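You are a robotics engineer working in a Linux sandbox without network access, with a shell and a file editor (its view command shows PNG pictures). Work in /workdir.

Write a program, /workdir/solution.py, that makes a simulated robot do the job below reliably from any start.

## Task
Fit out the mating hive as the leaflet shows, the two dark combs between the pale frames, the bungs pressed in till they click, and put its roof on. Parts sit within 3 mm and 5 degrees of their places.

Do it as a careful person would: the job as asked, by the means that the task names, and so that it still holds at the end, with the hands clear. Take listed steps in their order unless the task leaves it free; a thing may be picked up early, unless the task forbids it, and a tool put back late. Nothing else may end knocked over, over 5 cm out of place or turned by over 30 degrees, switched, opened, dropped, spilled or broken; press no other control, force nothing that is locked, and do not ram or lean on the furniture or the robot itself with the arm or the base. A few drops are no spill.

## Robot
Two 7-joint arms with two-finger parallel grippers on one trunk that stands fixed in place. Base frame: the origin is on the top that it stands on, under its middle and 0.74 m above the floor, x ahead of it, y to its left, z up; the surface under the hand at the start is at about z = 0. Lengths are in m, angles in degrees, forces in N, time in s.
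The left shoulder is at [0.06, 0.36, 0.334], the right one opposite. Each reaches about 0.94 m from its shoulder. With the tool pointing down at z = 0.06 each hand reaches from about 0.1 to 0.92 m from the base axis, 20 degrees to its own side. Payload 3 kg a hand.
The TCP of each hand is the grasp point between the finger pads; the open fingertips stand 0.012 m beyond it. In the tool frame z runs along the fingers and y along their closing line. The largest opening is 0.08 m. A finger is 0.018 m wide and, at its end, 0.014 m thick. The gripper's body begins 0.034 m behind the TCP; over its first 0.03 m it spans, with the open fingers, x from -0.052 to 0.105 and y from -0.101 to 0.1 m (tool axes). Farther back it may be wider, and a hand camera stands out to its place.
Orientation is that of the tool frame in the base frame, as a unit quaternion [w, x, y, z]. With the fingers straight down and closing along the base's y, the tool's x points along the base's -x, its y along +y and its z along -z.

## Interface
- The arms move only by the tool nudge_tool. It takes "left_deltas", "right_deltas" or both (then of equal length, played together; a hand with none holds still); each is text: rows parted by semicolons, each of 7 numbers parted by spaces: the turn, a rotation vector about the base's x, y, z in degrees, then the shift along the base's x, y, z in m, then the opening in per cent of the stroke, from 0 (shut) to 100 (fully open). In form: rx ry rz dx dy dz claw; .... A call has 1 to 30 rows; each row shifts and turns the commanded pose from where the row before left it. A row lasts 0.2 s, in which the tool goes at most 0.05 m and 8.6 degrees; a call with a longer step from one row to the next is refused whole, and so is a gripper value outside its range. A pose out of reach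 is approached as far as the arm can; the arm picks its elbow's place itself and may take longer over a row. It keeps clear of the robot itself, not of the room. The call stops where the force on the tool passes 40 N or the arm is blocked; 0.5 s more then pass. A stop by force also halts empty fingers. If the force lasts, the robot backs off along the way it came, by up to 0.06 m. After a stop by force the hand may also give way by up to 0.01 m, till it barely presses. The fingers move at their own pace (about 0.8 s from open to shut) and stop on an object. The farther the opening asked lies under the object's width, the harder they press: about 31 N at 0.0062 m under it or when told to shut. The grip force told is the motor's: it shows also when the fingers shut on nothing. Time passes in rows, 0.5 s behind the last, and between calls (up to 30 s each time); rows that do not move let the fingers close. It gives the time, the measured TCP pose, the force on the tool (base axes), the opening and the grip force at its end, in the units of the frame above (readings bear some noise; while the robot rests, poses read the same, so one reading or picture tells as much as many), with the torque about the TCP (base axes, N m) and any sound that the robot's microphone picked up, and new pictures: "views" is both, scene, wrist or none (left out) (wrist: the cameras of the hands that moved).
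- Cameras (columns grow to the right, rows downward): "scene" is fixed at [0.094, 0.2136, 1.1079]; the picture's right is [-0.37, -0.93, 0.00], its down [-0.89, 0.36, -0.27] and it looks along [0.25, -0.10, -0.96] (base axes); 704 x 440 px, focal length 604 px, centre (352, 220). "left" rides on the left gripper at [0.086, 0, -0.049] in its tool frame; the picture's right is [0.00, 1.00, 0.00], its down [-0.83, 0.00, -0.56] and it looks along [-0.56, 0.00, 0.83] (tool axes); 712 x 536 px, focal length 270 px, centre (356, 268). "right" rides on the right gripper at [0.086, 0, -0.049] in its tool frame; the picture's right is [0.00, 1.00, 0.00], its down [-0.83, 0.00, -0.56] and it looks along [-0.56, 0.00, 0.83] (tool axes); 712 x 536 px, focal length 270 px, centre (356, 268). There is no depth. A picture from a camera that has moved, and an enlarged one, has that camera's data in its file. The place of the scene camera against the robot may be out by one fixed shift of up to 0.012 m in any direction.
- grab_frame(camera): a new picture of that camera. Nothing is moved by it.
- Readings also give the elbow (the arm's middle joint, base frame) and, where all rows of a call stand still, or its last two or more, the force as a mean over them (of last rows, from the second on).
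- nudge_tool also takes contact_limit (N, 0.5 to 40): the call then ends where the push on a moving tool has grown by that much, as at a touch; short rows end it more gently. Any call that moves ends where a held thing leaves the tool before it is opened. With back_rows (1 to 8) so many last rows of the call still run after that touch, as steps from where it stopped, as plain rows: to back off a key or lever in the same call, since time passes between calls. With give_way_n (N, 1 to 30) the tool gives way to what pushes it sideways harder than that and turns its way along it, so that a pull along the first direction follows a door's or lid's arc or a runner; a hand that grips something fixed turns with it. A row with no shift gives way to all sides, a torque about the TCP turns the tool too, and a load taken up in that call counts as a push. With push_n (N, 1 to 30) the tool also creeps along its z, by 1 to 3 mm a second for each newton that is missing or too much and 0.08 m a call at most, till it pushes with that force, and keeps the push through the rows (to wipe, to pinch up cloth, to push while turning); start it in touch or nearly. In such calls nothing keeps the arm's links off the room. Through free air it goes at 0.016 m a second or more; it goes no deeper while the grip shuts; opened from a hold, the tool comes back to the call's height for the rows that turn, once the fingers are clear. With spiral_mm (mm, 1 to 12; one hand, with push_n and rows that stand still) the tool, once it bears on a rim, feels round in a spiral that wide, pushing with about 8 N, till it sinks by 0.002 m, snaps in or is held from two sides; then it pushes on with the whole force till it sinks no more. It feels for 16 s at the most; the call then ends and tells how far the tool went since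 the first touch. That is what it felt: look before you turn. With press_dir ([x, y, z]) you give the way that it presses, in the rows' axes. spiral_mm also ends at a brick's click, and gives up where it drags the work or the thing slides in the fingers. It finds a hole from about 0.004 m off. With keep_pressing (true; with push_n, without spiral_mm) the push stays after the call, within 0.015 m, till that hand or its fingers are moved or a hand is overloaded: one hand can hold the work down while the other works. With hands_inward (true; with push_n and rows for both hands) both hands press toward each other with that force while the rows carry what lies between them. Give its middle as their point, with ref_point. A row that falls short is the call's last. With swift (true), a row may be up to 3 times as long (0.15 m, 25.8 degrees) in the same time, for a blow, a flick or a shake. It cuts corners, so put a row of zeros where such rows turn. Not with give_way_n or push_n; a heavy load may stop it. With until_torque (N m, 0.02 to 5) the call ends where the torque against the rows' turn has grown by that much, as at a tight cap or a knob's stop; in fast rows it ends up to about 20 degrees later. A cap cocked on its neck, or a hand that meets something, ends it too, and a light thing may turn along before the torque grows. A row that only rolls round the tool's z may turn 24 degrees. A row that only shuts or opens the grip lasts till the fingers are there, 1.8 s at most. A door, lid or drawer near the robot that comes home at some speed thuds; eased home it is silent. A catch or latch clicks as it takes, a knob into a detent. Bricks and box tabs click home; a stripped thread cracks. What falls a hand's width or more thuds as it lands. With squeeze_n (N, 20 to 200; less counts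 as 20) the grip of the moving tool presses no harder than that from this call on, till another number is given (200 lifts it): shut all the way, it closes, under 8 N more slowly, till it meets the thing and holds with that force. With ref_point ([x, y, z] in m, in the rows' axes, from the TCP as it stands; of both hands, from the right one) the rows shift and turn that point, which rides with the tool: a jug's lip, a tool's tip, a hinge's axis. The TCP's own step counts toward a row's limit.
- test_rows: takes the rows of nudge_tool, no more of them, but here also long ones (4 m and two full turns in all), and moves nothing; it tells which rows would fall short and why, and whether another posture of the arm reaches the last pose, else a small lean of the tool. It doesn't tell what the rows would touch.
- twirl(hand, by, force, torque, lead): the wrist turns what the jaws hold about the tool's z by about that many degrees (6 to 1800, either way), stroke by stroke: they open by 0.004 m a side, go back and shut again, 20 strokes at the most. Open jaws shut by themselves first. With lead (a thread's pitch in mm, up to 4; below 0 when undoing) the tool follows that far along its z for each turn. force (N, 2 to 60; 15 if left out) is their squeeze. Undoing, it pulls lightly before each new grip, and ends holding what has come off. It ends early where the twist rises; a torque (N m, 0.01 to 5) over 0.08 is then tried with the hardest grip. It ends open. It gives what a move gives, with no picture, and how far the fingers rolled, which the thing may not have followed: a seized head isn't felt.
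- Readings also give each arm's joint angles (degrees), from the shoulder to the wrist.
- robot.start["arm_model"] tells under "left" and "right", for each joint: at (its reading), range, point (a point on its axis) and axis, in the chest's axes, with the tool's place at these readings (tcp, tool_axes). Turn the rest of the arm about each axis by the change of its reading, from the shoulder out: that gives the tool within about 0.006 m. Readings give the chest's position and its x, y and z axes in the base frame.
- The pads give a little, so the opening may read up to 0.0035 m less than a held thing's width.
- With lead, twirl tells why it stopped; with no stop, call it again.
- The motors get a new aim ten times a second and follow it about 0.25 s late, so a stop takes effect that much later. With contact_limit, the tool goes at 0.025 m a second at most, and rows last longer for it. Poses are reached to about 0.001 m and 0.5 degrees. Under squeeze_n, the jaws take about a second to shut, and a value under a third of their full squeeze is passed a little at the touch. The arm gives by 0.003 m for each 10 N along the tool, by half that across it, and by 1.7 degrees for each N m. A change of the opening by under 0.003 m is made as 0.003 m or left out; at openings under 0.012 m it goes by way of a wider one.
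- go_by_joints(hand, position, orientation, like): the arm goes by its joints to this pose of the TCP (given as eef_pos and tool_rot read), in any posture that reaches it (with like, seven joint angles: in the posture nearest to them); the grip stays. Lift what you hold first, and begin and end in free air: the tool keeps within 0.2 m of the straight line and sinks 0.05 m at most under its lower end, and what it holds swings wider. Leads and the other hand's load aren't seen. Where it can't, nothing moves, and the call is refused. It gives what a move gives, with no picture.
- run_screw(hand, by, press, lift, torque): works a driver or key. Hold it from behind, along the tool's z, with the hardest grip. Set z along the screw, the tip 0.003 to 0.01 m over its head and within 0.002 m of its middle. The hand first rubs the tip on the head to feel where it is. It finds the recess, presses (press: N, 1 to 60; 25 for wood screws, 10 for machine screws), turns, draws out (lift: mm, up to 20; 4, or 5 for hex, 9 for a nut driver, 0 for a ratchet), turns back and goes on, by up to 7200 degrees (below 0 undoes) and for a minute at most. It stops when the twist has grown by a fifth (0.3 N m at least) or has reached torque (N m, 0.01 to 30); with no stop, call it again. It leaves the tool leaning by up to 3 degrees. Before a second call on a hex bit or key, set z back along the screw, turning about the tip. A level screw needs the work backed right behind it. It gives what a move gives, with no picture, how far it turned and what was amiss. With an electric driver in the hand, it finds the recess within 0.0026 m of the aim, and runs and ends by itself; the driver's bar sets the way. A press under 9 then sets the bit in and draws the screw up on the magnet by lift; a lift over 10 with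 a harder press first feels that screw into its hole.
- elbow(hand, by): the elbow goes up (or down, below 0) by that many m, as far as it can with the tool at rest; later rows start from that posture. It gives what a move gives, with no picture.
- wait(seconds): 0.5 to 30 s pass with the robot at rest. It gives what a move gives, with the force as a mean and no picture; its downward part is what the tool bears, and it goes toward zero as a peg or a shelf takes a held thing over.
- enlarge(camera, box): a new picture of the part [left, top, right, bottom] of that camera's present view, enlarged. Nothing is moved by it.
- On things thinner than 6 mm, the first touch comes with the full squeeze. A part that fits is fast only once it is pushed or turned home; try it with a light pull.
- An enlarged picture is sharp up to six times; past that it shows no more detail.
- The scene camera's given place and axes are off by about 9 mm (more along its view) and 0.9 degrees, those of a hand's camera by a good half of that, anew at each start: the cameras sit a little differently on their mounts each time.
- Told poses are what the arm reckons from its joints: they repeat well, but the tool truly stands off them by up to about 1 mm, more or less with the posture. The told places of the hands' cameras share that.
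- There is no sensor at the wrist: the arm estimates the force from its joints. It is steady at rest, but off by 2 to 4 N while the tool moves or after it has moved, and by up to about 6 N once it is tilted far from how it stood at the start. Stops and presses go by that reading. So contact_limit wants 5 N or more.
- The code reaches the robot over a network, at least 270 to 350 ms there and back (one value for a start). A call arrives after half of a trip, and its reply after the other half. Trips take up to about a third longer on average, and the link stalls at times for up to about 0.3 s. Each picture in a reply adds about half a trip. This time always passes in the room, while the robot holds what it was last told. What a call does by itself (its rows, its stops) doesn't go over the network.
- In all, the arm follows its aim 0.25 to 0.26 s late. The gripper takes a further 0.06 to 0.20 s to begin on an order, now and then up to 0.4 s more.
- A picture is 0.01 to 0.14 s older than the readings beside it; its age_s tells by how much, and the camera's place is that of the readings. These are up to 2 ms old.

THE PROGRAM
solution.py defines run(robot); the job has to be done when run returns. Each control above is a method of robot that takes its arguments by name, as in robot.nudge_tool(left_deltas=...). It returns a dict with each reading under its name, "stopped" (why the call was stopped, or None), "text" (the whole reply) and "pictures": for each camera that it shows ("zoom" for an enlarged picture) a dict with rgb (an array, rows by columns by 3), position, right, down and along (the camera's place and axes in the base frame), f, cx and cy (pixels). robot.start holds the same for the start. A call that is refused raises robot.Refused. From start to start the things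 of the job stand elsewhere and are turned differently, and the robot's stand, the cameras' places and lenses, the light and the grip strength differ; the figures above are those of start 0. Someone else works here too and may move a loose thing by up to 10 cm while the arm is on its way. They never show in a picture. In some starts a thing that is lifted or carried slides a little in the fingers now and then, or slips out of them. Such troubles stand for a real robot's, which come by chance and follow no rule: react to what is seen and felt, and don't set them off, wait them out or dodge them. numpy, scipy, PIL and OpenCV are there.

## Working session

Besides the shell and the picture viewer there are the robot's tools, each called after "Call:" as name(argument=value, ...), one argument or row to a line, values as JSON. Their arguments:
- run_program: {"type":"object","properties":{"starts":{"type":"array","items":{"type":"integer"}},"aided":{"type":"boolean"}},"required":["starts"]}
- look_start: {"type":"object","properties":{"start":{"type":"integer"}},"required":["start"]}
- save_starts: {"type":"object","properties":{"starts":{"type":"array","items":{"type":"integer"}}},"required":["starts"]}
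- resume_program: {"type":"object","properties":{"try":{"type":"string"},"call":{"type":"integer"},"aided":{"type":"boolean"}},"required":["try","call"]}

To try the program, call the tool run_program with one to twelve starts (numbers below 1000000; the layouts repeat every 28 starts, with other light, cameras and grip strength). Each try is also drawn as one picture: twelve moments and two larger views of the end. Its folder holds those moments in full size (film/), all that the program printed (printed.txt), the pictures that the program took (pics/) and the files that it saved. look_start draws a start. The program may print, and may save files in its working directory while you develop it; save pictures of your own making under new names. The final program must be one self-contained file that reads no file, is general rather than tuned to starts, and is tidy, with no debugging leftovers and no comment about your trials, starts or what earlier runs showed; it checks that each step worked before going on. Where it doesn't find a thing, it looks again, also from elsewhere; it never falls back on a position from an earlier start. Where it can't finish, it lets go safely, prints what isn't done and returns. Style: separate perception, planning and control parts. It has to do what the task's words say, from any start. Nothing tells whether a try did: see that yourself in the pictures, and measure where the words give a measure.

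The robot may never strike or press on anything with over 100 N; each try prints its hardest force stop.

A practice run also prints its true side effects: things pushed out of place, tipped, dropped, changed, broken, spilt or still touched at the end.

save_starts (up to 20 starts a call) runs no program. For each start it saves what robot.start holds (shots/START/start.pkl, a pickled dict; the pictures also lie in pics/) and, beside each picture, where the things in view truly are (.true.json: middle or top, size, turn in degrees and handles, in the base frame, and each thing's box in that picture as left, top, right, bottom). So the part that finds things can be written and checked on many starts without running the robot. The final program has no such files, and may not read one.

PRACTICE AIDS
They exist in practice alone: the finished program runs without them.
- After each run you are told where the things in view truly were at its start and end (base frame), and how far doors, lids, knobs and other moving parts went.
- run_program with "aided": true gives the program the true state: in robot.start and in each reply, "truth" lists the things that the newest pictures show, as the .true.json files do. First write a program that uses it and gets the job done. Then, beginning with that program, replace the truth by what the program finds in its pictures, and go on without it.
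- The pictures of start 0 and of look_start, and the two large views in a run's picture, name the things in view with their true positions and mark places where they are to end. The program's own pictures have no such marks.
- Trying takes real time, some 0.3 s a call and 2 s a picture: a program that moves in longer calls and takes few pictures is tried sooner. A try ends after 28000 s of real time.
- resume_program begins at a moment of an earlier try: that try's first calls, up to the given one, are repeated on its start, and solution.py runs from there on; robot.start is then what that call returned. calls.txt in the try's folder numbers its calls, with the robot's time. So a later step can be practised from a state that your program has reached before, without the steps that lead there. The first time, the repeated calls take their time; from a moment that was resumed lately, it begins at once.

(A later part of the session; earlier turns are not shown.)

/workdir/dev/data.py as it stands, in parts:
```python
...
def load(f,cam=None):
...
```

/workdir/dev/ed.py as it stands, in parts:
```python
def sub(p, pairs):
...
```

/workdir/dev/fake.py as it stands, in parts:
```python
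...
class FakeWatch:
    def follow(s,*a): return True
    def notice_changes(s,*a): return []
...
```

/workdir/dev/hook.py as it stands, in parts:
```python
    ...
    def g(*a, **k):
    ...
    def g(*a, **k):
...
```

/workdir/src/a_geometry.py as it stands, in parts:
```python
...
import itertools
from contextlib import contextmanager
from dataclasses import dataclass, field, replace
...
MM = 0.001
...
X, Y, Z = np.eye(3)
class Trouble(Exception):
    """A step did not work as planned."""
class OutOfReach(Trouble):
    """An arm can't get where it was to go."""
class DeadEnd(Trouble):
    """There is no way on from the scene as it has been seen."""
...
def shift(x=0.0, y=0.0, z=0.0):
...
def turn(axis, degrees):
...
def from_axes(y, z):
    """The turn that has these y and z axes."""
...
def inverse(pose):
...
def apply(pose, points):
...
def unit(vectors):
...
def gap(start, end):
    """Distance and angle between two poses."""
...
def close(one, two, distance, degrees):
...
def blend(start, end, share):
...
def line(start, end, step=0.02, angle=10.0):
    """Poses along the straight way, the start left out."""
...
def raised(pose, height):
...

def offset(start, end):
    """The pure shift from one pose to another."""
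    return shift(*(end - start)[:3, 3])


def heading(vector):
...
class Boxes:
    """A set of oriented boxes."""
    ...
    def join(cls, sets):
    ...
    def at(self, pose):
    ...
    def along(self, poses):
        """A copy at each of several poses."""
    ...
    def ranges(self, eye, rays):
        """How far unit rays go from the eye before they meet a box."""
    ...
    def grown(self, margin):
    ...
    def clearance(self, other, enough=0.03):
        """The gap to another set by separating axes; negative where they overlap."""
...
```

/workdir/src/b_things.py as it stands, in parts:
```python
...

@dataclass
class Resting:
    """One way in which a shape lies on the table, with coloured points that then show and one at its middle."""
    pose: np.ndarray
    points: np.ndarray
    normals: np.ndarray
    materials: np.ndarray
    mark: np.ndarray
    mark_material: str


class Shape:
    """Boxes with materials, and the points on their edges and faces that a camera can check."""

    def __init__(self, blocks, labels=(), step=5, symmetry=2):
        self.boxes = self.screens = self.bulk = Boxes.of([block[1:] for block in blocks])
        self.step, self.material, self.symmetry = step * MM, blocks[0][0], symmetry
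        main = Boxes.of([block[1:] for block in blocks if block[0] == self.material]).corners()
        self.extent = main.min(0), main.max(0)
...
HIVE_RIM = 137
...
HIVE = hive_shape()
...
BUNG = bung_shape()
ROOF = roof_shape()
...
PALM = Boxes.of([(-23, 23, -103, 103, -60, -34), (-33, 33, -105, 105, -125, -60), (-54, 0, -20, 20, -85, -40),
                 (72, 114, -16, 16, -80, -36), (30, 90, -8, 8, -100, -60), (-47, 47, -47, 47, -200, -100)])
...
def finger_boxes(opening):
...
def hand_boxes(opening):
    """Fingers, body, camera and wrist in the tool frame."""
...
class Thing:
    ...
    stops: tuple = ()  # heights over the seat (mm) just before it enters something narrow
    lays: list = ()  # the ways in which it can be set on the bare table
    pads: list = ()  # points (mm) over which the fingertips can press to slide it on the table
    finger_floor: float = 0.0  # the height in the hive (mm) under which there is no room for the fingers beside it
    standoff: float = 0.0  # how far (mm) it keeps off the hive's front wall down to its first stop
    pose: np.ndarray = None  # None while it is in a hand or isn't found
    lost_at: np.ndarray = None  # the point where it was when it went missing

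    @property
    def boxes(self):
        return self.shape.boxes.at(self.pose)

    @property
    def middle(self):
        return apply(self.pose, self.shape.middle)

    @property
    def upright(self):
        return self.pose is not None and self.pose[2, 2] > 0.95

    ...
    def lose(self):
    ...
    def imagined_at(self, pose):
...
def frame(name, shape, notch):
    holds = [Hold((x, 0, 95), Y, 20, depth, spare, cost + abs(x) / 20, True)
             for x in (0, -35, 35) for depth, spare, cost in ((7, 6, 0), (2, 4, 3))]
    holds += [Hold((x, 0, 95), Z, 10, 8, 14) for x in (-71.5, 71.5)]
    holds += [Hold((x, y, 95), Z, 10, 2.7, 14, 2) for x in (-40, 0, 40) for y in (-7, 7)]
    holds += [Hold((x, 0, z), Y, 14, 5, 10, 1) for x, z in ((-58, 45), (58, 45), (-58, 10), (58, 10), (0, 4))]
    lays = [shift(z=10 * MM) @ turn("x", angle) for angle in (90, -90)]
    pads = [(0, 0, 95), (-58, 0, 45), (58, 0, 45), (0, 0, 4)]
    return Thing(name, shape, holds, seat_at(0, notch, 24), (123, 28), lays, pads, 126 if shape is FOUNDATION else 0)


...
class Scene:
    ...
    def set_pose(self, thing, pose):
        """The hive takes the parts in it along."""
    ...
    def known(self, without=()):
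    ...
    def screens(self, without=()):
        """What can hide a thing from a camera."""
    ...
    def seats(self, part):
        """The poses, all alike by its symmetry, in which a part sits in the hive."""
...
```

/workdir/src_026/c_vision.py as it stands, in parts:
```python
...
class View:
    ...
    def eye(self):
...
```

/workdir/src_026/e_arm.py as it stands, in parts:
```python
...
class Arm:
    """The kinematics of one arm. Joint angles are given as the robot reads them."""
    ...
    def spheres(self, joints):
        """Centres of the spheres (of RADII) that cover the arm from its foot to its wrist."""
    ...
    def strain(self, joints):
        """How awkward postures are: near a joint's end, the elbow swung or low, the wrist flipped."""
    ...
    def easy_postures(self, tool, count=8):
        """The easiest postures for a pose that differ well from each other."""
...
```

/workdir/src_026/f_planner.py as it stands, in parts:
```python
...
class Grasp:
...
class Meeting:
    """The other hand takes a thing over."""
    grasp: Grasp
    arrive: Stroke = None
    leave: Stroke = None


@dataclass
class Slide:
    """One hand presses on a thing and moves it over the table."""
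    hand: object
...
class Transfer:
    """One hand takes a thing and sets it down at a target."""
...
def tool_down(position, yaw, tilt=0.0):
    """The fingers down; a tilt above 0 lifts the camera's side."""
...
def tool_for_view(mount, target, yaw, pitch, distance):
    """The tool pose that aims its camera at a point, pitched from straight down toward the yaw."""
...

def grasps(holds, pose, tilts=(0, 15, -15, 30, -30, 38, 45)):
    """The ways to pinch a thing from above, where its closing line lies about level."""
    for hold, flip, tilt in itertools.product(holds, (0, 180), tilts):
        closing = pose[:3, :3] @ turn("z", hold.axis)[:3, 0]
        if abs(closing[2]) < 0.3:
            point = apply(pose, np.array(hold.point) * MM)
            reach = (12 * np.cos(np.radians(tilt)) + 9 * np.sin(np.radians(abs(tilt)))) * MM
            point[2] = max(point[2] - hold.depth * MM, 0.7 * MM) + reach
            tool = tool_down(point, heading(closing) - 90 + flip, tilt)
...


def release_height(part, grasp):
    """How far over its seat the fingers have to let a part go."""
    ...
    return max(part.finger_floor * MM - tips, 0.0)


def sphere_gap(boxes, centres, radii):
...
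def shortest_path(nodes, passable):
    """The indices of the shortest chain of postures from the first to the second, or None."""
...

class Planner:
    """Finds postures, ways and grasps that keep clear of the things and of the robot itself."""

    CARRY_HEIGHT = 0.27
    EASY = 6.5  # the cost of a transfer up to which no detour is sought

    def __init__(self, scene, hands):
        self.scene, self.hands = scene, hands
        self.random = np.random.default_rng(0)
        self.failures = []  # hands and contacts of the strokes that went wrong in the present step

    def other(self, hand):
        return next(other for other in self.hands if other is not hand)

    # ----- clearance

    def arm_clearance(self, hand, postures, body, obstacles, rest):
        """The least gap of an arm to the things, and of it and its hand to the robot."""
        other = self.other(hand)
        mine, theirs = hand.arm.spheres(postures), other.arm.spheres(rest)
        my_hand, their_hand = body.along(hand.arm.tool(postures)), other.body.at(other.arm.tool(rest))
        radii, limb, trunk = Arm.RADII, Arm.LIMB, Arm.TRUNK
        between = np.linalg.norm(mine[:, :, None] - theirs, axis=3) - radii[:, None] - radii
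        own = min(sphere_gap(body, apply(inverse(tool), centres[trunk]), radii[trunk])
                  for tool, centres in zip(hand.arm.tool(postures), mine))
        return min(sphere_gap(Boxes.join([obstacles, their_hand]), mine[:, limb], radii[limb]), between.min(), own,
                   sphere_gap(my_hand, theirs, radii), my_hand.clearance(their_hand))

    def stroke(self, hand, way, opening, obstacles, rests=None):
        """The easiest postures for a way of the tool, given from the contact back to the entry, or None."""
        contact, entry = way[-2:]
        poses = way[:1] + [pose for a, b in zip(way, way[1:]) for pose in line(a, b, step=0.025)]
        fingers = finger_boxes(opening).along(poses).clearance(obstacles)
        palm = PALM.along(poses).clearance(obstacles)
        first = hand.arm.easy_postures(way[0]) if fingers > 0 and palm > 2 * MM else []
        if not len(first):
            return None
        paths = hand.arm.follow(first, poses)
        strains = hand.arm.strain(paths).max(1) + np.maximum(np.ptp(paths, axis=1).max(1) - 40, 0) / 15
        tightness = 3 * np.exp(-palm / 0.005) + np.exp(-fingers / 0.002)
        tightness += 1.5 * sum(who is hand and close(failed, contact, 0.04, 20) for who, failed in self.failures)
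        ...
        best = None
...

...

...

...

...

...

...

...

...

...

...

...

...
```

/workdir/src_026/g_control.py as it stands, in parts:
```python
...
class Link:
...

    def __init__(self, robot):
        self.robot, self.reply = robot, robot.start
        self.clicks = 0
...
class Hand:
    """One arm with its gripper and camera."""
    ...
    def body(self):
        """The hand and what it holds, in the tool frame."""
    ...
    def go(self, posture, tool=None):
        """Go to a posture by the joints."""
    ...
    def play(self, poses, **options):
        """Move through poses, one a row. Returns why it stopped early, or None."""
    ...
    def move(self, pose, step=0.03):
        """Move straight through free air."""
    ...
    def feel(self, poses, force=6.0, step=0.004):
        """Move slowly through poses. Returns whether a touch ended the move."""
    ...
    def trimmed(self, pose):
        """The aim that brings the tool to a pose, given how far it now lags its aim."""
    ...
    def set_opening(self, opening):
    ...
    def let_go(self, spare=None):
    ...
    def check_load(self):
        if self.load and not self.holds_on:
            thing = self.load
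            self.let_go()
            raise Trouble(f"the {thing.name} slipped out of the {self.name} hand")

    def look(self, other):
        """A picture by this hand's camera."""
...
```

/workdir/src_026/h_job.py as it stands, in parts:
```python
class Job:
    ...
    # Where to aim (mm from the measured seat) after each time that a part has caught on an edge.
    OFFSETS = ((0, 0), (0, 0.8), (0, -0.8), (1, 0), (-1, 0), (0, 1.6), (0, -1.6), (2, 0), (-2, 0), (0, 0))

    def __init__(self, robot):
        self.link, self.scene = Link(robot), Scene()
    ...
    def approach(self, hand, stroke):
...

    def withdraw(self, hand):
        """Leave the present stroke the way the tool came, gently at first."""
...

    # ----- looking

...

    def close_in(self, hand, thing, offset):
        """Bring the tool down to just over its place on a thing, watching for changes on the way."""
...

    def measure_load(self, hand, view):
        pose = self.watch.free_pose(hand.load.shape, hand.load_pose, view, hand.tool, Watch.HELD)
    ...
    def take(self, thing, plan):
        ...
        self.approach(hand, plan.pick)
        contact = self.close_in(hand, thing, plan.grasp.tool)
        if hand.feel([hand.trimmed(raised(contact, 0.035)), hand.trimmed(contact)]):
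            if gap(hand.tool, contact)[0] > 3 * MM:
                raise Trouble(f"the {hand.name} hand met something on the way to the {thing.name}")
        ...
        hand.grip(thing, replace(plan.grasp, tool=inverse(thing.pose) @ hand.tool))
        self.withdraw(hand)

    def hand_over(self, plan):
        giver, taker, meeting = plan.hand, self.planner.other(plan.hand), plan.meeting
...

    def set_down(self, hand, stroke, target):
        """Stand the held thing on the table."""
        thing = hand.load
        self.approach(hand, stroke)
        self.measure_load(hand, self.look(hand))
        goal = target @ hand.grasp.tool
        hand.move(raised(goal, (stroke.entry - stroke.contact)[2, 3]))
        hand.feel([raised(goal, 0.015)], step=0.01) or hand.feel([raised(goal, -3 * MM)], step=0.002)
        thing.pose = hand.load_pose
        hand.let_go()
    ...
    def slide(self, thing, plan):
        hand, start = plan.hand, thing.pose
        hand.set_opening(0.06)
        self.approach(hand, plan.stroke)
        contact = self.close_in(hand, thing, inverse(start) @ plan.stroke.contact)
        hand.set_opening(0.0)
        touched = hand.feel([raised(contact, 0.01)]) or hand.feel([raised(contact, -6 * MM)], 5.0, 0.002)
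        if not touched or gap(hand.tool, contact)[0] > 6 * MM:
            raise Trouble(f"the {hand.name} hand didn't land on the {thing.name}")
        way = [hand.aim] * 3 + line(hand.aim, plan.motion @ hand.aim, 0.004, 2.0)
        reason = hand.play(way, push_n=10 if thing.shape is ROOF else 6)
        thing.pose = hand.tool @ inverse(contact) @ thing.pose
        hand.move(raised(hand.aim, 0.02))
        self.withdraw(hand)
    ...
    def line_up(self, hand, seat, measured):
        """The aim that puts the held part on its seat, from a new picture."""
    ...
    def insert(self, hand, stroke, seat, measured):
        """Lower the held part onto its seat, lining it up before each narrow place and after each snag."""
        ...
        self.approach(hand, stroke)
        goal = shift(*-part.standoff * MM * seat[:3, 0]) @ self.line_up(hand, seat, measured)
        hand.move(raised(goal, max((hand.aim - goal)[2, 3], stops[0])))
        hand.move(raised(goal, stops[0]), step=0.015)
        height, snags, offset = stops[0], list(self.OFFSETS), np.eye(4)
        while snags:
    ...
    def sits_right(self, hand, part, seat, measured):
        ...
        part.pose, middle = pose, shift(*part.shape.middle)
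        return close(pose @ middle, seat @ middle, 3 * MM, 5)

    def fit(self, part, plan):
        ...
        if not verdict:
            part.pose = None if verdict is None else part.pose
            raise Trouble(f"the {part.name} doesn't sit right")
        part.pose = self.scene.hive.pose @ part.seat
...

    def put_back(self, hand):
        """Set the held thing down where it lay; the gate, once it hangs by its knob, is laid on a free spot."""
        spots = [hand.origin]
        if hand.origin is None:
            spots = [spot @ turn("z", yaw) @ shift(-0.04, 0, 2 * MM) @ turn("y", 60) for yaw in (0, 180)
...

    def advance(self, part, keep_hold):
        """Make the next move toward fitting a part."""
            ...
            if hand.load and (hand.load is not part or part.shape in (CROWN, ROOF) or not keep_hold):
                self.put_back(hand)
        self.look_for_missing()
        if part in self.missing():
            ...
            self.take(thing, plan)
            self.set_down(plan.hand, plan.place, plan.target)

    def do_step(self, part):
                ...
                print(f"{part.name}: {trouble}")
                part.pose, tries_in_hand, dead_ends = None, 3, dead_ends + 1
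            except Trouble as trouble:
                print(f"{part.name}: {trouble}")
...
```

```bash
cd /workdir; python3 - <<'E'
import sys; sys.path.insert(0,'dev')
from ed import *
sub('src/a_geometry.py',[('''def offset(start, end):
    """The pure shift from one pose to another."""
''','''def shift_between(start, end):
''')])
sub('src/b_things.py',[('(-71.5, 71.5)','(-73.5, 73.5)')])
between('src/f_planner.py','@dataclass\nclass Stroke:','@dataclass\nclass Meeting:','''@dataclass
class Stroke:
    """A way of the tool, in straight legs, between a thing and free air."""
    way: list  # the tool's poses from the contact to the entry
    path: np.ndarray  # the postures along it
    rest: np.ndarray  # the other arm's posture meanwhile
    cost: float

    @property
    def contact(self):
        return self.way[0]

    @property
    def entry(self):
        return self.way[-1]


''')
sub('src/f_planner.py',[
('''    grasp: Grasp
    pick: Stroke = None  # None if the hand has it already
    place: Stroke = None
    target: np.ndarray = None
    cost: float = 0.0
    meeting: Meeting = None
    final: bool = False  # whether the target is the part's seat
''','''    grasp: Grasp
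    cost: float
    final: bool = True  # whether the target is the part's seat
    pick: Stroke = None  # None if the hand has it already
    meeting: Meeting = None
    place: Stroke = None
    target: np.ndarray = None
'''),
])
between('src/f_planner.py','def grasps(holds','def release_height','''def fingertip_reach(tilt):
    """How far the lowest corner of tilted fingers lies under the TCP."""
    return (12 * np.cos(np.radians(tilt)) + 9 * np.sin(np.radians(abs(tilt)))) * MM


def grasps(holds, pose):
    """The ways to pinch a thing from above, where the closing line isn't too steep."""
    for hold in holds:
        closing, point = pose[:3, :3] @ hold.axis, apply(pose, np.array(hold.point) * MM)
        down, fingers = unit(closing[2] * closing - Z), finger_boxes((hold.width + hold.spare) * MM)
        for flip, tilt in itertools.product(hold.flips, hold.tilts) if abs(closing[2]) < 0.75 else ():
            tool = shift(*point - fingertip_reach(tilt) * down) @ from_axes(flip * closing, down) @ turn("y", tilt)
            depth = min(hold.depth * MM, (fingers.at(tool).corners()[:, 2].min() - 0.7 * MM) / -down[2])
            if depth > MM:
                yield Grasp(hold, inverse(pose) @ shift(*depth * down) @ tool,
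                            hold.cost + (tilt / 22) ** 2 + (tilt < 0) * 0.3)


''')
between('src/f_planner.py','class Planner:',None,'''class Planner:
    """Finds postures, ways and grasps that keep clear of the things and of the robot itself."""

    CARRY_HEIGHT = 0.27
    EASY = 7.0  # the cost of a transfer up to which no detour is sought

    def __init__(self, scene, hands):
        self.scene, self.hands = scene, hands
        self.random = np.random.default_rng(0)
        self.failures = []  # hands and contacts of the strokes that went wrong in the present step
        self.endings = {}  # for a part, the ways to seat it after a hand-over

    def other(self, hand):
        return next(other for other in self.hands if other is not hand)

    # ----- clearance

    def gaps(self, hand, postures, body, obstacles, rest):
        """The least gap of an arm to the things, and that of it and its hand to the robot."""
        other = self.other(hand)
        mine, theirs = hand.arm.spheres(postures), other.arm.spheres(rest)
        my_hand, their_hand = body.along(hand.arm.tool(postures)), other.body.at(other.arm.tool(rest))
        radii, limb, trunk = Arm.RADII, Arm.LIMB, Arm.TRUNK
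        between = np.linalg.norm(mine[:, :, None] - theirs, axis=3) - radii[:, None] - radii
        own = min(sphere_gap(body, apply(inverse(tool), centres[trunk]), radii[trunk])
                  for tool, centres in zip(hand.arm.tool(postures), mine))
        return np.array([sphere_gap(obstacles, mine[:, limb], radii[limb]),
                         min(sphere_gap(their_hand, mine[:, limb], radii[limb]), between.min(), own,
                             sphere_gap(my_hand, theirs, radii), my_hand.clearance(their_hand))])

    def stroke(self, hand, way, opening, obstacles, rests=None):
        """The easiest postures for a way of the tool, given from the contact back to the entry, or None."""
        poses = way[:1] + [pose for a, b in zip(way, way[1:]) for pose in line(a, b, step=0.025)]
        fingers = finger_boxes(opening).along(poses).clearance(obstacles)
        palm = PALM.along(poses).clearance(obstacles)
        first = hand.arm.easy_postures(way[0]) if fingers > 0 and palm > 2 * MM else []
        if not len(first):
            return None
        paths = hand.arm.follow(first, poses)
        strains = hand.arm.strain(paths).max(1) + np.maximum(np.ptp(paths, axis=1).max(1) - 40, 0) / 15
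        tightness = 3 * np.exp(-palm / 0.005) + np.exp(-fingers / 0.002)
        tightness += 1.5 * sum(who is hand and close(failed, way[0], 0.04, 20) for who, failed in self.failures)
        rests = rests or (self.rest(self.other(hand)), self.rest(self.other(hand), way[0]))
        best = None
        for index in np.argsort(strains)[:(strains < Arm.STRAIN_LIMIT).sum()]:
            for effort, rest in enumerate(rests):
                cost = strains[index] + tightness + effort
                if best is None or cost + 0.4 < best.cost:
                    room = self.gaps(hand, paths[index], hand_boxes(opening), obstacles, rest).min()
                    cost += 4 * np.exp(-room / 0.012)
                    if room > 5 * MM and (best is None or cost < best.cost):
                        best = Stroke(way, paths[index], rest, cost)
        return best

    # ----- ways through free air

    def rest(self, hand, work=None):
        """A posture in which an idle arm is out of the way; with work, its shoulder turns its slim side there."""
        side, shoulder = hand.side, hand.arm.shoulder
        offset = [0.32, side * max(side * (self.scene.centre[1] - shoulder[1]) + 0.45, 0.0), 0.08]
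        if work is None:
            return hand.arm.easy_postures(tool_down(shoulder + offset, heading(offset)))[0]
        inward = np.clip(-0.65 * side * heading(work[:3, 3] - shoulder), -10, 60)
        return np.array([inward, -20, -inward - max(abs(heading(offset)), 35), 115, 0, 80, 0])

    def posture(self, hand, tools):
        """The easiest clear posture for any of several tool poses, and that pose."""
        obstacles, rest = self.scene.obstacles([hand.load]), self.other(hand).joints
        options = [(hand.arm.strain(joints) + np.abs(joints - hand.joints).max() / 150, joints, tool)
                   for tool in tools if hand.body.at(tool).clearance(obstacles) >= 0.025
                   for joints in hand.arm.easy_postures(tool, 3)]
        for _, joints, tool in sorted(options, key=lambda option: option[0]):
            if self.gaps(hand, joints[None], hand.body, obstacles, rest).min() > 0.025:
                return joints, tool
        raise Trouble(f"the {hand.name} arm has no clear posture there")

    def viewpoint(self, hand, target, yaws, pitches, distances):
        """The easiest posture and tool pose among some ways of looking at a point."""
        return self.posture(hand, [tool_for_view(hand.mount, np.array(target), *way)
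                                   for way in itertools.product(yaws, pitches, distances)])

    def leg_gaps(self, hand, start, end, obstacles, pits):
        """The least gaps to the things and to the robot on the straight way in joint space."""
        postures = np.linspace(start, end, 3 + int(np.abs(end - start).max() / 4))
        tools = hand.arm.tool(postures)
        places = tools[:, :3, 3]
        if (np.linalg.norm(places - np.linspace(places[0], places[-1], len(places)), axis=1).max() > 0.16
                or places[:, 2].min() < min(places[0, 2], places[-1, 2]) - 0.035
                or any(pit.distance(hand.load_middles(tools)).min() < 0 for pit in pits)):
            return -np.ones(2)
        room = hand.body.along(tools).clearance(obstacles)
        if room < -0.02:
            return -np.ones(2)
        return np.minimum(self.gaps(hand, postures, hand.body, obstacles, self.other(hand).joints), [room, 1])

    def vias(self, hand, ends, pits):
        """Postures to pass through: first some beside the ends and round the pits, then batches of random ones."""
        tools, beside = hand.arm.tool(ends), []
        corners = np.vstack([np.zeros((0, 3))] + [pit.grown(0.035).corners()[::2] for pit in pits])
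        corners[:, 2] = tools[:, 2, 3].max()
        for end, tool in zip(ends, tools):
            offsets = [(0, 0, 0.08), (0, 0, 0.18), (0.1, 0, 0.1), (-0.1, 0, 0.1), (0, 0.15, 0.02), (0, -0.15, 0.02),
                       (0, 0.15, 0.12), (0, -0.15, 0.12), (0.05, 0.1, 0.05), (0.05, -0.1, 0.05), *corners - tool[:3, 3]]
            beside += [hand.arm.follow(end[None], line(tool, shift(*by) @ tool, step=0.05))[0, -1] for by in offsets]
        yield beside + [ends.mean(0)] + ([] if self.scene.centre is None else [self.rest(hand)])
        for _ in range(1 if pits else 3):
            shares = np.clip(self.random.uniform(-0.5, 1.5, (40, 1)), 0, 1)
            scatter = self.random.uniform(5, 25, (40, 1)) * self.random.standard_normal((40, 7))
            yield ends[0] + shares * (ends[1] - ends[0]) + scatter

    def route_round(self, hand, goal, pits):
        """Postures by which an arm gets to a goal while its load keeps off some pits, or None."""
        obstacles, nodes = self.scene.obstacles([hand.load]), [np.array(hand.joints), goal]

        @lru_cache(None)
        def room(one, two):
            return self.leg_gaps(hand, nodes[one], nodes[two], obstacles, pits)

        def passable(one, two):
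            tightest = np.minimum(room(one, one), room(two, two))
            return (room(one, two) >= np.minimum(0.023, tightest - 0.2 * np.abs(tightest) - 0.5 * MM)).all()

        if room(1, 1).min() < MM:
            return None
        if passable(0, 1):
            return [goal]
        for vias in self.vias(hand, np.array(nodes), pits):
            nodes += [via for via in vias if hand.arm.strain(via) < 1.5 * Arm.STRAIN_LIMIT
                      and self.leg_gaps(hand, via, via, obstacles, pits).min() > 0.015]
            path = shortest_path(np.array(nodes), passable)
            if path:
                return [nodes[index] for index in path[1:]]
        return None

    def route(self, hand, goal):
        """Postures by which an arm gets to a goal; a load goes round the open hive where it can."""
        ends = hand.arm.tool(np.array([hand.joints, goal]))
        pits = [pit for pit in (self.scene.pits(hand.load) if hand.load else [])
                if pit.distance(hand.load_middles(ends)).min() > 0]
        route = pits and self.route_round(hand, goal, pits) or self.route_round(hand, goal, [])
        if not route:
            raise OutOfReach(f"the {hand.name} arm has no clear way")
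        return route

    # ----- taking and setting down

    def lifts(self, way, least_rise):
        """A way led on to the height for carrying or, with a penalty, less high: the robot may be in its own way."""
        rises = max(self.CARRY_HEIGHT - way[-1][2, 3], least_rise), least_rise
        return [(penalty, way + [raised(way[-1], rise)]) for penalty, rise in zip((0, 2), rises)]

    def ways_to_seat(self, part, grasp, seat):
        """Ways with penalties. A part that may sink comes in along the hive, lined up with it; the gate before it."""
        drop, hive = release_height(part, grasp), self.scene.hive.pose
        way = [raised(seat @ grasp.tool, height) for height in (drop, part.stops[0] * MM)]
        if part.standoff:
            way.append(shift(*0.01 * Z - part.standoff * MM * hive[:3, 0]) @ way[-1])
            above, level = self.lifts(way, 0.01)[:1], [(0, way)]
        else:
            above = level = self.lifts(way, max(HIVE_RIM + 20 - part.seat[2, 3] / MM - part.stops[0], 20) * MM)
        if not part.may_sink:
            return above
        beyond = HIVE.extent[1][1] + part.shape.extent[1][1] + 0.035
        sideways = [(penalty + 3 * (abs(run) - 0.08), way + [shift(*run * hive[:3, 1]) @ way[-1]])
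                    for penalty, way in level for run in np.array([-beyond, beyond]) - part.seat[1, 3]]
        return sideways + [(penalty + 2.5, way) for penalty, way in above]

    def easiest(self, hand, ways, opening, obstacles):
        """The easiest stroke on any of some ways with penalties, or None."""
        best = None
        for penalty, way in sorted(ways, key=lambda entry: entry[0]):
            stroke = None if best and best.cost < penalty + 3 else self.stroke(hand, way, opening, obstacles)
            if stroke and (best is None or stroke.cost + penalty < best.cost):
                best = replace(stroke, cost=stroke.cost + penalty)
        return best

    def pick(self, hand, thing, grasp):
        """The stroke to a grasp: the fingers come from above or, under an overhang, along themselves."""
        contact, own = thing.pose @ grasp.tool, thing.shape.screens.at(thing.pose)
        if (finger_boxes((grasp.hold.width + 2) * MM).at(contact).clearance(own) < 0
                or PALM.at(contact).clearance(thing.boxes) < 3 * MM):
            return None
        for back in (unit(Z - contact[2, 1] * contact[:3, 1]), -contact[:3, 2]):
            way = [contact, shift(*0.045 * back) @ contact]
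            if hand_boxes(grasp.opening).along(line(*way, step=0.009)).clearance(own) > 0:
                return self.easiest(hand, self.lifts(way, 0.075), grasp.opening, self.scene.obstacles([thing]))
        return None

    def openers(self, thing, final=True):
        """Transfers that so far have only a hand and a grasp."""
        return [Transfer(hand, grasp, grasp.cost, final) for grasp in grasps(thing.holds, thing.pose)
                for hand in self.hands]

    def with_picks(self, thing, plans):
        """Those of some transfers whose hands can take the thing, the easiest first."""
        strokes = [(plan, self.pick(plan.hand, thing, plan.grasp)) for plan in plans]
        return sorted((replace(plan, pick=stroke, cost=plan.cost + stroke.cost) for plan, stroke in strokes if stroke),
                      key=lambda plan: plan.cost)

    def with_place(self, thing, plan, targets):
        """A transfer led on to the easiest of some targets, or None."""
        obstacles, options = self.scene.obstacles([thing]), []
        for target in targets:
            contact = target @ plan.grasp.tool
            if contact[2, 2] < (-0.6 if plan.final else 0.1):
                ways = self.ways_to_seat(thing, plan.grasp, target) if plan.final else self.lifts([contact], 0.1)
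                place = self.easiest(plan.hand, ways, (plan.grasp.hold.width + 1) * MM, obstacles)
                options += [replace(plan, place=place, target=target, cost=plan.cost + place.cost)] if place else []
        return min(options, key=lambda option: option.cost, default=None)

    def complete(self, thing, plans, targets):
        """The best of some transfers, given easiest first, that can go on to one of the targets, or None."""
        best = None
        for plan in plans:
            if best and plan.cost + 1 > best.cost:
                break
            best = min(filter(None, (best, self.with_place(thing, plan, targets))), key=lambda p: p.cost, default=None)
        return best

    def to_seat(self, part):
        """The easiest way to bring a part from where it is, maybe in a hand, to its seat, or None."""
        held = [Transfer(hand, hand.grasp, 0.0) for hand in self.hands if hand.load is part]
        plans = held or self.openers(part)
        fitting = [plan for plan in plans if plan.grasp.hold.fits and (part.seat @ plan.grasp.tool)[2, 2] < -0.6]
        direct = self.complete(part, fitting if held else self.with_picks(part, fitting), self.scene.seats(part))
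        if direct or part.upright:
            return direct
        plans = self.with_hand_overs(part, plans, (2 if held else 8) * MM)
        for plan in (plans if held else self.with_picks(part, plans))[:6]:
            meeting = self.meeting(part, plan.hand, plan.grasp, plan.meeting.grasp)
            if meeting:
                return replace(plan, meeting=meeting)
        return None

    # ----- a part that lies on its side, as the gate does, is lifted by one hand and taken over by the other

    def takers(self, part):
        """The easiest transfers by which each hand can seat a part that it has been given."""
        if part not in self.endings:
            seats, self.endings[part] = self.scene.seats(part), []
            fitting = [grasp for grasp in grasps(part.holds, seats[0]) if grasp.hold.fits and grasp.cost < 3.8]
            for hand in self.hands:
                ends = filter(None, (self.with_place(part, Transfer(hand, g, g.cost), seats[:1]) for g in fitting))
                for end, seat in itertools.product(sorted(ends, key=lambda end: end.cost)[:48 // len(seats)], seats):
                    grasp = replace(end.grasp, tool=inverse(seat) @ seats[0] @ end.grasp.tool)
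                    self.endings[part].append(replace(end, grasp=grasp, target=seat))
        return self.endings[part]

    def with_hand_overs(self, part, plans, least_gap):
        """Those of some transfers that leave room for the other hand to take the part and go on to the seat."""
        takers = [(end, hand_boxes(end.grasp.opening).at(end.grasp.tool)) for end in self.takers(part)]
        results = []
        for plan in plans:
            giver = hand_boxes(plan.grasp.opening).at(plan.grasp.tool)
            rooms = [(giver.clearance(taker), end) for end, taker in takers if end.hand is not plan.hand]
            options = [(0.5 * end.cost + 3 * np.exp(-room / 0.008), end) for room, end in rooms if room > least_gap]
            if options:
                cost, end = min(options, key=lambda option: option[0])
                results.append(replace(plan, place=end.place, target=end.target, cost=plan.cost + cost,
                                       meeting=Meeting(end.grasp)))
        return results

    def meeting_poses(self, part, given, taken, side):
        """Poses of a part in free air, with penalties, in which each hand comes from its own side."""
        pits, places = Boxes.join(self.scene.pits(part)), []
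        for x, y in itertools.product((0.36, 0.43, 0.5, 0.57), np.arange(-0.28, 0.3, 0.07)):
            room = max(pits.distance(np.array([[x, y, 0.32]]))[0], 0)
            places.append((3 * np.exp(-room / 0.03) + 4 * np.hypot(x - 0.45, y), shift(x, y, 0.32)))
        across, up = unit(given.tool[:3, 2] - taken.tool[:3, 2]), -given.tool[:3, 2] - taken.tool[:3, 2]
        opposed = np.linalg.norm(up) < 0.7
        up = unit(np.cross(across, taken.tool[:3, 1]) if opposed else up)
        local = inverse(shift(*part.shape.middle) @ from_axes(across, up))
        turns = itertools.product(range(0, 360, 45) if opposed else (0, 30, -30), (0, 15, -15), (0, -30, 30))
        turns = [turn("z", swing + 90 - 90 * side) @ turn("x", lean) @ turn("y", roll) for roll, lean, swing in turns]
        places = sorted(places, key=lambda entry: entry[0])[:4] + [(3, shift(0.45, 0, 0.32))]
        return [(penalty, place @ spin @ local) for penalty, place in places for spin in turns]

    def meeting(self, part, giver, given, taken):
        """Where and how the two hands meet."""
        taker, obstacles, best, least = self.other(giver), self.scene.obstacles([part]), None, np.inf
        for penalty, pose in self.meeting_poses(part, given, taken, taker.side):
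            if least < penalty + 3:
                break
            give, take = pose @ given.tool, pose @ taken.tool
            held = giver.arm.easy_postures(give, 1)
            arrive = len(held) and self.stroke(taker, [take, take @ shift(z=-0.08)], taken.opening, obstacles, [held[0]])
            leave = arrive and self.stroke(giver, [give, give @ shift(z=-0.08)], given.opening, obstacles,
                                           [arrive.path[0]])
            if leave and penalty + arrive.cost + leave.cost < least:
                best, least = Meeting(taken, arrive, leave), penalty + arrive.cost + leave.cost
        return best

    # ----- making room

    def next_move(self, part):
        """The thing to move next for fitting a part, and the way: straight to the seat if that is easy enough."""
        self.endings = {}
        direct = self.to_seat(part)
        if part.pose is not None and (direct is None or direct.cost > self.EASY):
            limit = min(direct.cost - 2, self.EASY + 1.5) if direct else np.inf
            detour = self.slide(part, limit) or (part.upright or not direct) and self.relay(part, part, limit)
            if detour and (direct is None or detour.cost < direct.cost):
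                return part, detour
            for thing in self.neighbours(part) if direct is None else ():
                relay = self.helps(part, thing, None) and self.relay(thing, part, np.inf)
                if relay:
                    return thing, relay
        if direct is None:
            raise DeadEnd(f"there is no way to take the {part.name} to its seat")
        return part, direct

    def neighbours(self, part):
        """The other parts that stand on the table near a part, the nearest first."""
        loose = [other for other in self.scene.known([part])
                 if other.lays and other.upright and other.pose[2, 3] < 4 * MM]
        gaps = [(other.boxes.clearance(part.boxes, 0.15), other) for other in loose]
        return [other for distance, other in sorted(gaps, key=lambda entry: entry[0]) if distance < 0.12]

    def helps(self, part, moved, spot):
        """Whether a part can be taken, or slid free, once another thing stands at a spot."""
        with moved.imagined_at(spot):
            return bool(self.to_seat(part) or self.slide(part, np.inf))

    def outreach(self, point):
        """How far a place lies from the nearer arm's foot."""
        return min(np.linalg.norm((point - hand.arm.shoulder)[:2]) for hand in self.hands)

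    def slide(self, part, limit):
        """A way to slide a flat part to where bringing it to its seat costs less than the limit, or None."""
        presses = self.presses(part)
        if not presses:
            return None
        plans = self.openers(part)
        plans = (filter(None, (self.with_place(part, plan, self.scene.seats(part)) for plan in plans)) if part.upright
                 else self.with_hand_overs(part, plans, 12 * MM))
        plans = sorted(plans, key=lambda plan: plan.cost)[:40]
        obstacles, options = self.scene.obstacles([part], table=False), []
        needed = min(part.boxes.clearance(obstacles) - 0.5 * MM, 6 * MM)
        for distance, way in itertools.product((0.03, 0.05, 0.075, 0.1, 0.14, 0.19), range(0, 360, 15)):
            motion = shift(*distance * turn("z", way)[:3, 0])
            end = motion @ part.pose
            if part.shape.boxes.along(line(part.pose, end, 0.01)).clearance(obstacles) > needed:
                rooms = [hand_boxes(plan.grasp.opening).at(end @ plan.grasp.tool).clearance(obstacles) for plan in plans]
                roomy = sorted(((plan.cost + 10 * np.exp(-room / 0.01), plan) for room, plan in zip(rooms, plans)
                                if room > 7 * MM), key=lambda entry: entry[0])
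                effort = 8 * distance + 30 * max(0.3 - self.outreach(end[:3, 3]), 0)
                options += [(effort + roomy[0][0], effort, motion, [plan for _, plan in roomy[:6]])] if roomy else []
        rated = []
        for _, effort, motion, plans in sorted(options, key=lambda option: option[0])[:40]:
            with part.imagined_at(motion @ part.pose):
                rated += [(effort + plan.cost, motion) for plan in self.with_picks(part, plans)[:1] if plan.cost < limit]
        slides = (self.press_and_slide(part, presses, motion) for _, motion in sorted(rated, key=lambda r: r[0])[:12])
        return next(filter(None, slides), None)

    def presses(self, part):
        """The easiest ways to set the shut fingertips on a part that lies low, as slides that go nowhere yet."""
        obstacles, slides = self.scene.obstacles([part]), []
        pads = part.pads if part.boxes.corners()[:, 2].max() < 0.07 else []
        for (rank, pad), yaw, tilt in itertools.product(enumerate(pads), range(0, 360, 30), (0, 25)):
            above = apply(part.pose, np.array(pad) * MM) + Z
            top = above - part.boxes.ranges(above, -Z[None]) * Z
            way = [raised(tool_down(top, yaw, tilt), fingertip_reach(tilt) + rise) for rise in (0, 0.045, 0.12)]
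            for hand in self.hands if hand_boxes(0).at(raised(way[0], 6 * MM)).clearance(part.boxes) > 0 else ():
                stroke = self.stroke(hand, way, 0.0, obstacles)
                slides += [Slide(hand, stroke, np.eye(4), stroke.cost + 0.6 * min(rank, 1) + tilt / 20)] if stroke else []
        return sorted(slides, key=lambda slide: slide.cost)[:16]

    def press_and_slide(self, part, presses, motion):
        obstacles, slides = self.scene.obstacles([part]), []
        for press in presses:
            way = press.stroke.way
            stroke = self.stroke(press.hand, [motion @ way[-1], motion @ way[0], *way], 0.0, obstacles)
            slides += [Slide(press.hand, replace(stroke, way=way), motion, stroke.cost + press.cost)] if stroke else []
        return min(slides, key=lambda slide: slide.cost, default=None)

    def free_spots(self, thing, lay, near):
        """Pairs of opposite poses in which a thing can be laid on the table and taken up again, the best first."""
        obstacles, front = self.scene.obstacles([thing], table=False), apply(self.scene.hive.pose, [-0.1, 0, 0])
        tall = Boxes.join(other.boxes for other in self.scene.known([thing]) if other.shape is not BUNG)
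        lay, spots = shift(*-apply(lay, thing.shape.middle)[:2]) @ lay, []
        for x, y, yaw in itertools.product(np.arange(0.2, 0.68, 0.04), np.arange(-0.56, 0.6, 0.04), (0, 90)):
            point = np.array([x, self.scene.centre[1] + y, 0])
            pair = [shift(*point) @ turn("z", yaw + half) @ lay for half in (0, 180)]
            boxes, outreach = thing.shape.boxes.at(pair[0]), self.outreach(point)
            if outreach > 0.24 and np.linalg.norm(point - front) > 0.22 and boxes.clearance(obstacles) > 0.02:
                spots.append((3 * np.exp(-boxes.clearance(tall, 0.1) / 0.04) + 12 * max(0.34 - outreach, 0)
                              + np.linalg.norm(point - near) + abs(point[1]) * (lay[2, 2] < 0.9), pair))
        return [pair for _, pair in sorted(spots, key=lambda entry: entry[0])]

    def relay(self, moved, part, limit):
        """A way to set a thing down on a free spot from which it can be fitted, and which frees a part; or None."""
        for lay in moved.lays:
            plans = [plan for plan in self.openers(moved, final=False)
                     if (lay @ plan.grasp.tool)[2, 2] < 0.1 and abs((lay @ plan.grasp.tool)[2, 1]) < 0.5]
            picks, tries = self.with_picks(moved, plans), 8
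            for pair in self.free_spots(moved, lay, moved.middle)[:30] if picks else ():
                plan = tries > 0 and self.complete(moved, picks[:16], pair)
                if plan:
                    with moved.imagined_at(plan.target):
                        onward = self.to_seat(moved)
                    tries -= not moved.upright
                    if onward and onward.cost < min(limit, self.EASY + 1.5 + 3 * bool(onward.meeting)):
                        if moved is part or self.helps(part, moved, plan.target):
                            return plan
                        tries -= 3
        return None

    def putting_back(self, hand):
        """A way to set a held thing down: where it lay, on a free spot, or at the worst just as it hangs."""
        thing, plan = hand.load, Transfer(hand, hand.grasp, 0.0, final=False)
        hanging = raised(hand.load_pose, -thing.shape.boxes.at(hand.load_pose).corners()[:, 2].min())
        choices = itertools.chain([[hand.origin]] * (hand.origin is not None), (
            pair for lay in [*thing.lays, hanging] for pair in self.free_spots(thing, lay, hand.tool[:3, 3])[:12]))
        for targets in choices:
            result = self.with_place(thing, plan, targets)
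            if result:
                return result
        raise DeadEnd(f"there is no way to put the {thing.name} back")
''')
sub('src/g_control.py',[
('''    @property
    def holds_on(self):
        return abs(self.width - self.grasp.hold.width * MM + MM) < 4 * MM
''','''    def load_middles(self, tools):
        """Where the middle of the load is at several poses of the tool."""
        return tools[:, :3] @ inverse(self.grasp.tool) @ np.r_[self.load.shape.middle, 1]

    @property
    def holds_on(self):
        return self.width > MM and abs(self.width - self.grasp.hold.width * MM + MM) < 4 * MM
'''),
('''            thing = self.load
            self.let_go()
''','''            thing = self.load
            thing.lost_at = self.load_middles(self.tool[None])[0]
            self.let_go()
'''),
])
between('src/h_job.py','    def withdraw(self','    # ----- looking','''    def withdraw(self, hand, legs=None):
        """Leave the present stroke, or its first legs, the way the tool came; gently at first."""
        if hand.stroke:
            way, hand.stroke = hand.stroke.way, None
            gentle = 0.03
            for start, end in list(zip(way, way[1:]))[:legs]:
                direction = unit((end - start)[:3, 3])
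                length = direction @ (end - hand.aim)[:3, 3]
                for stretch, step in ((min(length, gentle), 0.008), (length - gentle, 0.03)):
                    if stretch > MM:
                        hand.move(shift(*stretch * direction) @ hand.aim, step)
                gentle = 0.0 if length > MM else gentle

''')
between('src/h_job.py','    def close_in(self','    def measure_load','''    def close_in(self, hand, thing, stroke):
        """Bring the tool near to its place on a thing, watching for changes. Returns the way that is left."""
        planned, back = thing.pose, shift_between(*stroke.way[:2])
        for near in (False, True):
            if near:
                hand.move(back @ thing.pose @ inverse(planned) @ stroke.contact)
            view = self.look(hand)
            seen = self.watch.follow(thing, view)
            others = [] if near else self.watch.notice_changes(view, [thing])
            if others or not seen or not close(planned, thing.pose, 0.008, 6):
                raise Trouble(f"the {(others or [thing])[0].name} is not where it was")
        contact = thing.pose @ inverse(planned) @ stroke.contact
        return blend(back @ contact, contact, 0.25), contact

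''')
sub('src/h_job.py',[
('''        contact = self.close_in(hand, thing, plan.grasp.tool)
        if hand.feel([hand.trimmed(raised(contact, 0.035)), hand.trimmed(contact)]):
''','''        near, contact = self.close_in(hand, thing, plan.pick)
        if hand.feel([hand.trimmed(near), hand.trimmed(contact)]):
'''),
('''    def set_down(self, hand, stroke, target):
        """Stand the held thing on the table."""
        thing = hand.load
        self.approach(hand, stroke)
        self.measure_load(hand, self.look(hand))
        goal = target @ hand.grasp.tool
        hand.move(raised(goal, (stroke.entry - stroke.contact)[2, 3]))
        hand.feel([raised(goal, 0.015)], step=0.01) or hand.feel([raised(goal, -3 * MM)], step=0.002)
''','''    def set_down(self, plan):
        """Lower the held thing until it stands, and let it go."""
        hand, thing = plan.hand, plan.hand.load
        self.approach(hand, plan.place)
        with suppress(Trouble):
            self.measure_load(hand, self.look(hand))
        goal = plan.target @ hand.grasp.tool
        hand.move(shift_between(*plan.place.way) @ goal)
        hand.feel([raised(goal, 0.006)], step=0.01) or hand.feel([raised(goal, -3 * MM)], step=MM)
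'''),
('''        hand, start = plan.hand, thing.pose
        hand.set_opening(0.06)
        self.approach(hand, plan.stroke)
        contact = self.close_in(hand, thing, inverse(start) @ plan.stroke.contact)
        hand.set_opening(0.0)
        touched = hand.feel([raised(contact, 0.01)]) or hand.feel([raised(contact, -6 * MM)], 5.0, 0.002)
        if not touched or gap(hand.tool, contact)[0] > 6 * MM:
            raise Trouble(f"the {hand.name} hand didn't land on the {thing.name}")
        way = [hand.aim] * 3 + line(hand.aim, plan.motion @ hand.aim, 0.004, 2.0)
        reason = hand.play(way, push_n=10 if thing.shape is ROOF else 6)
        thing.pose = hand.tool @ inverse(contact) @ thing.pose
''','''        """Land the shut fingertips softly on a thing, press a little, and draw it along."""
        hand = plan.hand
        hand.set_opening(0.06)
        self.approach(hand, plan.stroke)
        _, contact = self.close_in(hand, thing, plan.stroke)
        hand.set_opening(0.0)
        touched = hand.feel([raised(contact, 5 * MM)]) or hand.feel([raised(contact, -6 * MM)], 5.0, 0.7 * MM)
        if not touched or gap(hand.tool, contact)[0] > 6 * MM:
            raise Trouble(f"the {hand.name} hand didn't land on the {thing.name}")
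        landed, pressed = hand.tool, raised(hand.aim, -(3.5 if thing.shape is ROOF else 2.5) * MM)
        reason = hand.play(line(hand.aim, pressed, 0.6 * MM) + line(pressed, plan.motion @ pressed, 0.004))
        thing.pose = shift_between(landed, hand.tool) @ thing.pose
'''),
('''        goal = shift(*-part.standoff * MM * seat[:3, 0]) @ self.line_up(hand, seat, measured)
        hand.move(raised(goal, max((hand.aim - goal)[2, 3], stops[0])))
        hand.move(raised(goal, stops[0]), step=0.015)
''','''        goal = self.line_up(hand, seat, measured)
        for waypoint in stroke.way[:1:-1]:
            hand.move(shift_between(stroke.way[1], waypoint) @ raised(goal, stops[0]))
        hand.move(raised(hand.aim, stops[0] - (hand.aim - goal)[2, 3]), step=0.015)
'''),
('''        self.withdraw(hand)
        hand.set_opening(Hand.STROKE)
        verdict =''','''        self.withdraw(hand, legs=2)
        hand.set_opening(Hand.STROKE)
        verdict ='''),
('''            part.pose = None if verdict is None else part.pose
            raise''','''            self.scene.set_pose(part, None if verdict is None else part.pose)
            raise'''),
('''                self.put_back(hand)
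        self.look_for''','''                self.put_back(hand)
        self.look_for'''),
('self.set_down(plan.hand, plan.place, plan.target)','self.set_down(plan)'),
('''                part.pose, tries_in_hand, dead_ends = None, 3, dead_ends + 1
''','''                part.lose()
                tries_in_hand, dead_ends = 3, dead_ends + 1
'''),
('close(pose @ middle, seat @ middle, 3 * MM, 5)','close(pose @ middle, seat @ middle, self.TOLERANCE, 5)'),
('''    def __init__(self, robot):
        self.link, self.scene''','''    TOLERANCE = 4.5 * MM  # a part that hasn't sunk into its seat stands off by more than this

    def __init__(self, robot):
        self.link, self.scene'''),
('''(-2, 0), (0, 0))

    TOL''','''(-2, 0), (0, 0))
    TOL'''),
])
between('src/h_job.py','    def put_back(self','    def advance(','''    def put_back(self, hand):
        self.set_down(self.planner.putting_back(hand))

''')
sub('src/a_geometry.py',[('import contextmanager','import contextmanager, suppress')])
E
cd dev; sh build.sh; OMP_NUM_THREADS=1 timeout 560 python3 fake.py 0 2>&1 | cut -c1-400
```

```text
0 26s go=44 OK | 
1 24s go=39 OK | 
2 15s go=45 OK | 
3 22s go=44 OK | 
4 35s go=46 OK | 
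5 35s go=46 OK | 
6 13s go=62 gate: the left arm has no clear way | gate: the left arm has no clear way | gate: the left arm has no clear way | gate: the left arm has no clear way | gate: the left arm has no clear way | gate: the left arm has no clear way | gate: there is no way to take the gate to its seat | gate: the gate isn't found | gate: the gate isn't found | Stopped: the gate could not be fitted. | Not done
7 25s go=43 OK | 
8 18s go=39 feeder: there is no way to take the feeder to its seat | feeder: the feeder isn't found | feeder: the feeder isn't found | Stopped: the feeder could not be fitted. | Not done: feeder, first comb, second comb, first pale frame, second pale frame, crown board, first bung, second bung, roof. | 
9 37s go=48 OK | 
10 22s go=45 OK | 
11 19s go=43 OK | 
12 13s go=39 gate: the left arm has no clear way | gate: the left arm has no clear way | gate: the left arm has no clear way | gate: the left arm has no clear way | gate: the left arm has no clear way | gate: there is no way to take the gate to its seat | gate: the gate isn't found | gate: the gate isn't found | Stopped: the gate could not be fitted. | Not done: gate, excluder, feeder, first comb,
13 22s go=42 OK | 
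14 41s go=49 OK | 
15 4s go=9 gate: the left arm has no clear way | gate: the left arm has no clear way | gate: the left arm has no clear way | gate: the left arm has no clear way | gate: there is no way to put the gate back | gate: there is no way to put the gate back | gate: there is no way to put the gate back | Stopped: the gate could not be fitted. | left hand: there is no way to put the gate back | Not done: g
16 45s go=32 Stopped: the gate could not be fitted. | Not done: gate, excluder, feeder, first comb, second comb, first pale frame, second pale frame, crown board, first bung, second bung, roof. | 
17 14s go=40 OK | 
18 21s go=47 OK | 
19 28s go=44 OK | 
20 17s go=44 OK | 
21 17s go=45 OK | 
22 27s go=49 OK | 
23 11s go=48 gate: the left arm has no clear way | gate: the left arm has no clear way | gate: the left arm has no clear way | gate: the left arm has no clear way | gate: the left arm has no clear way | gate: the left arm has no clear way | gate: there is no way to take the gate to its seat | gate: the gate isn't found | gate: the gate isn't found | Stopped: the gate could not be fitted. | Not don
24 22s go=45 OK | 
25 14s go=39 OK | 
26 38s go=42 OK | 
27 16s go=45 OK | 
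```

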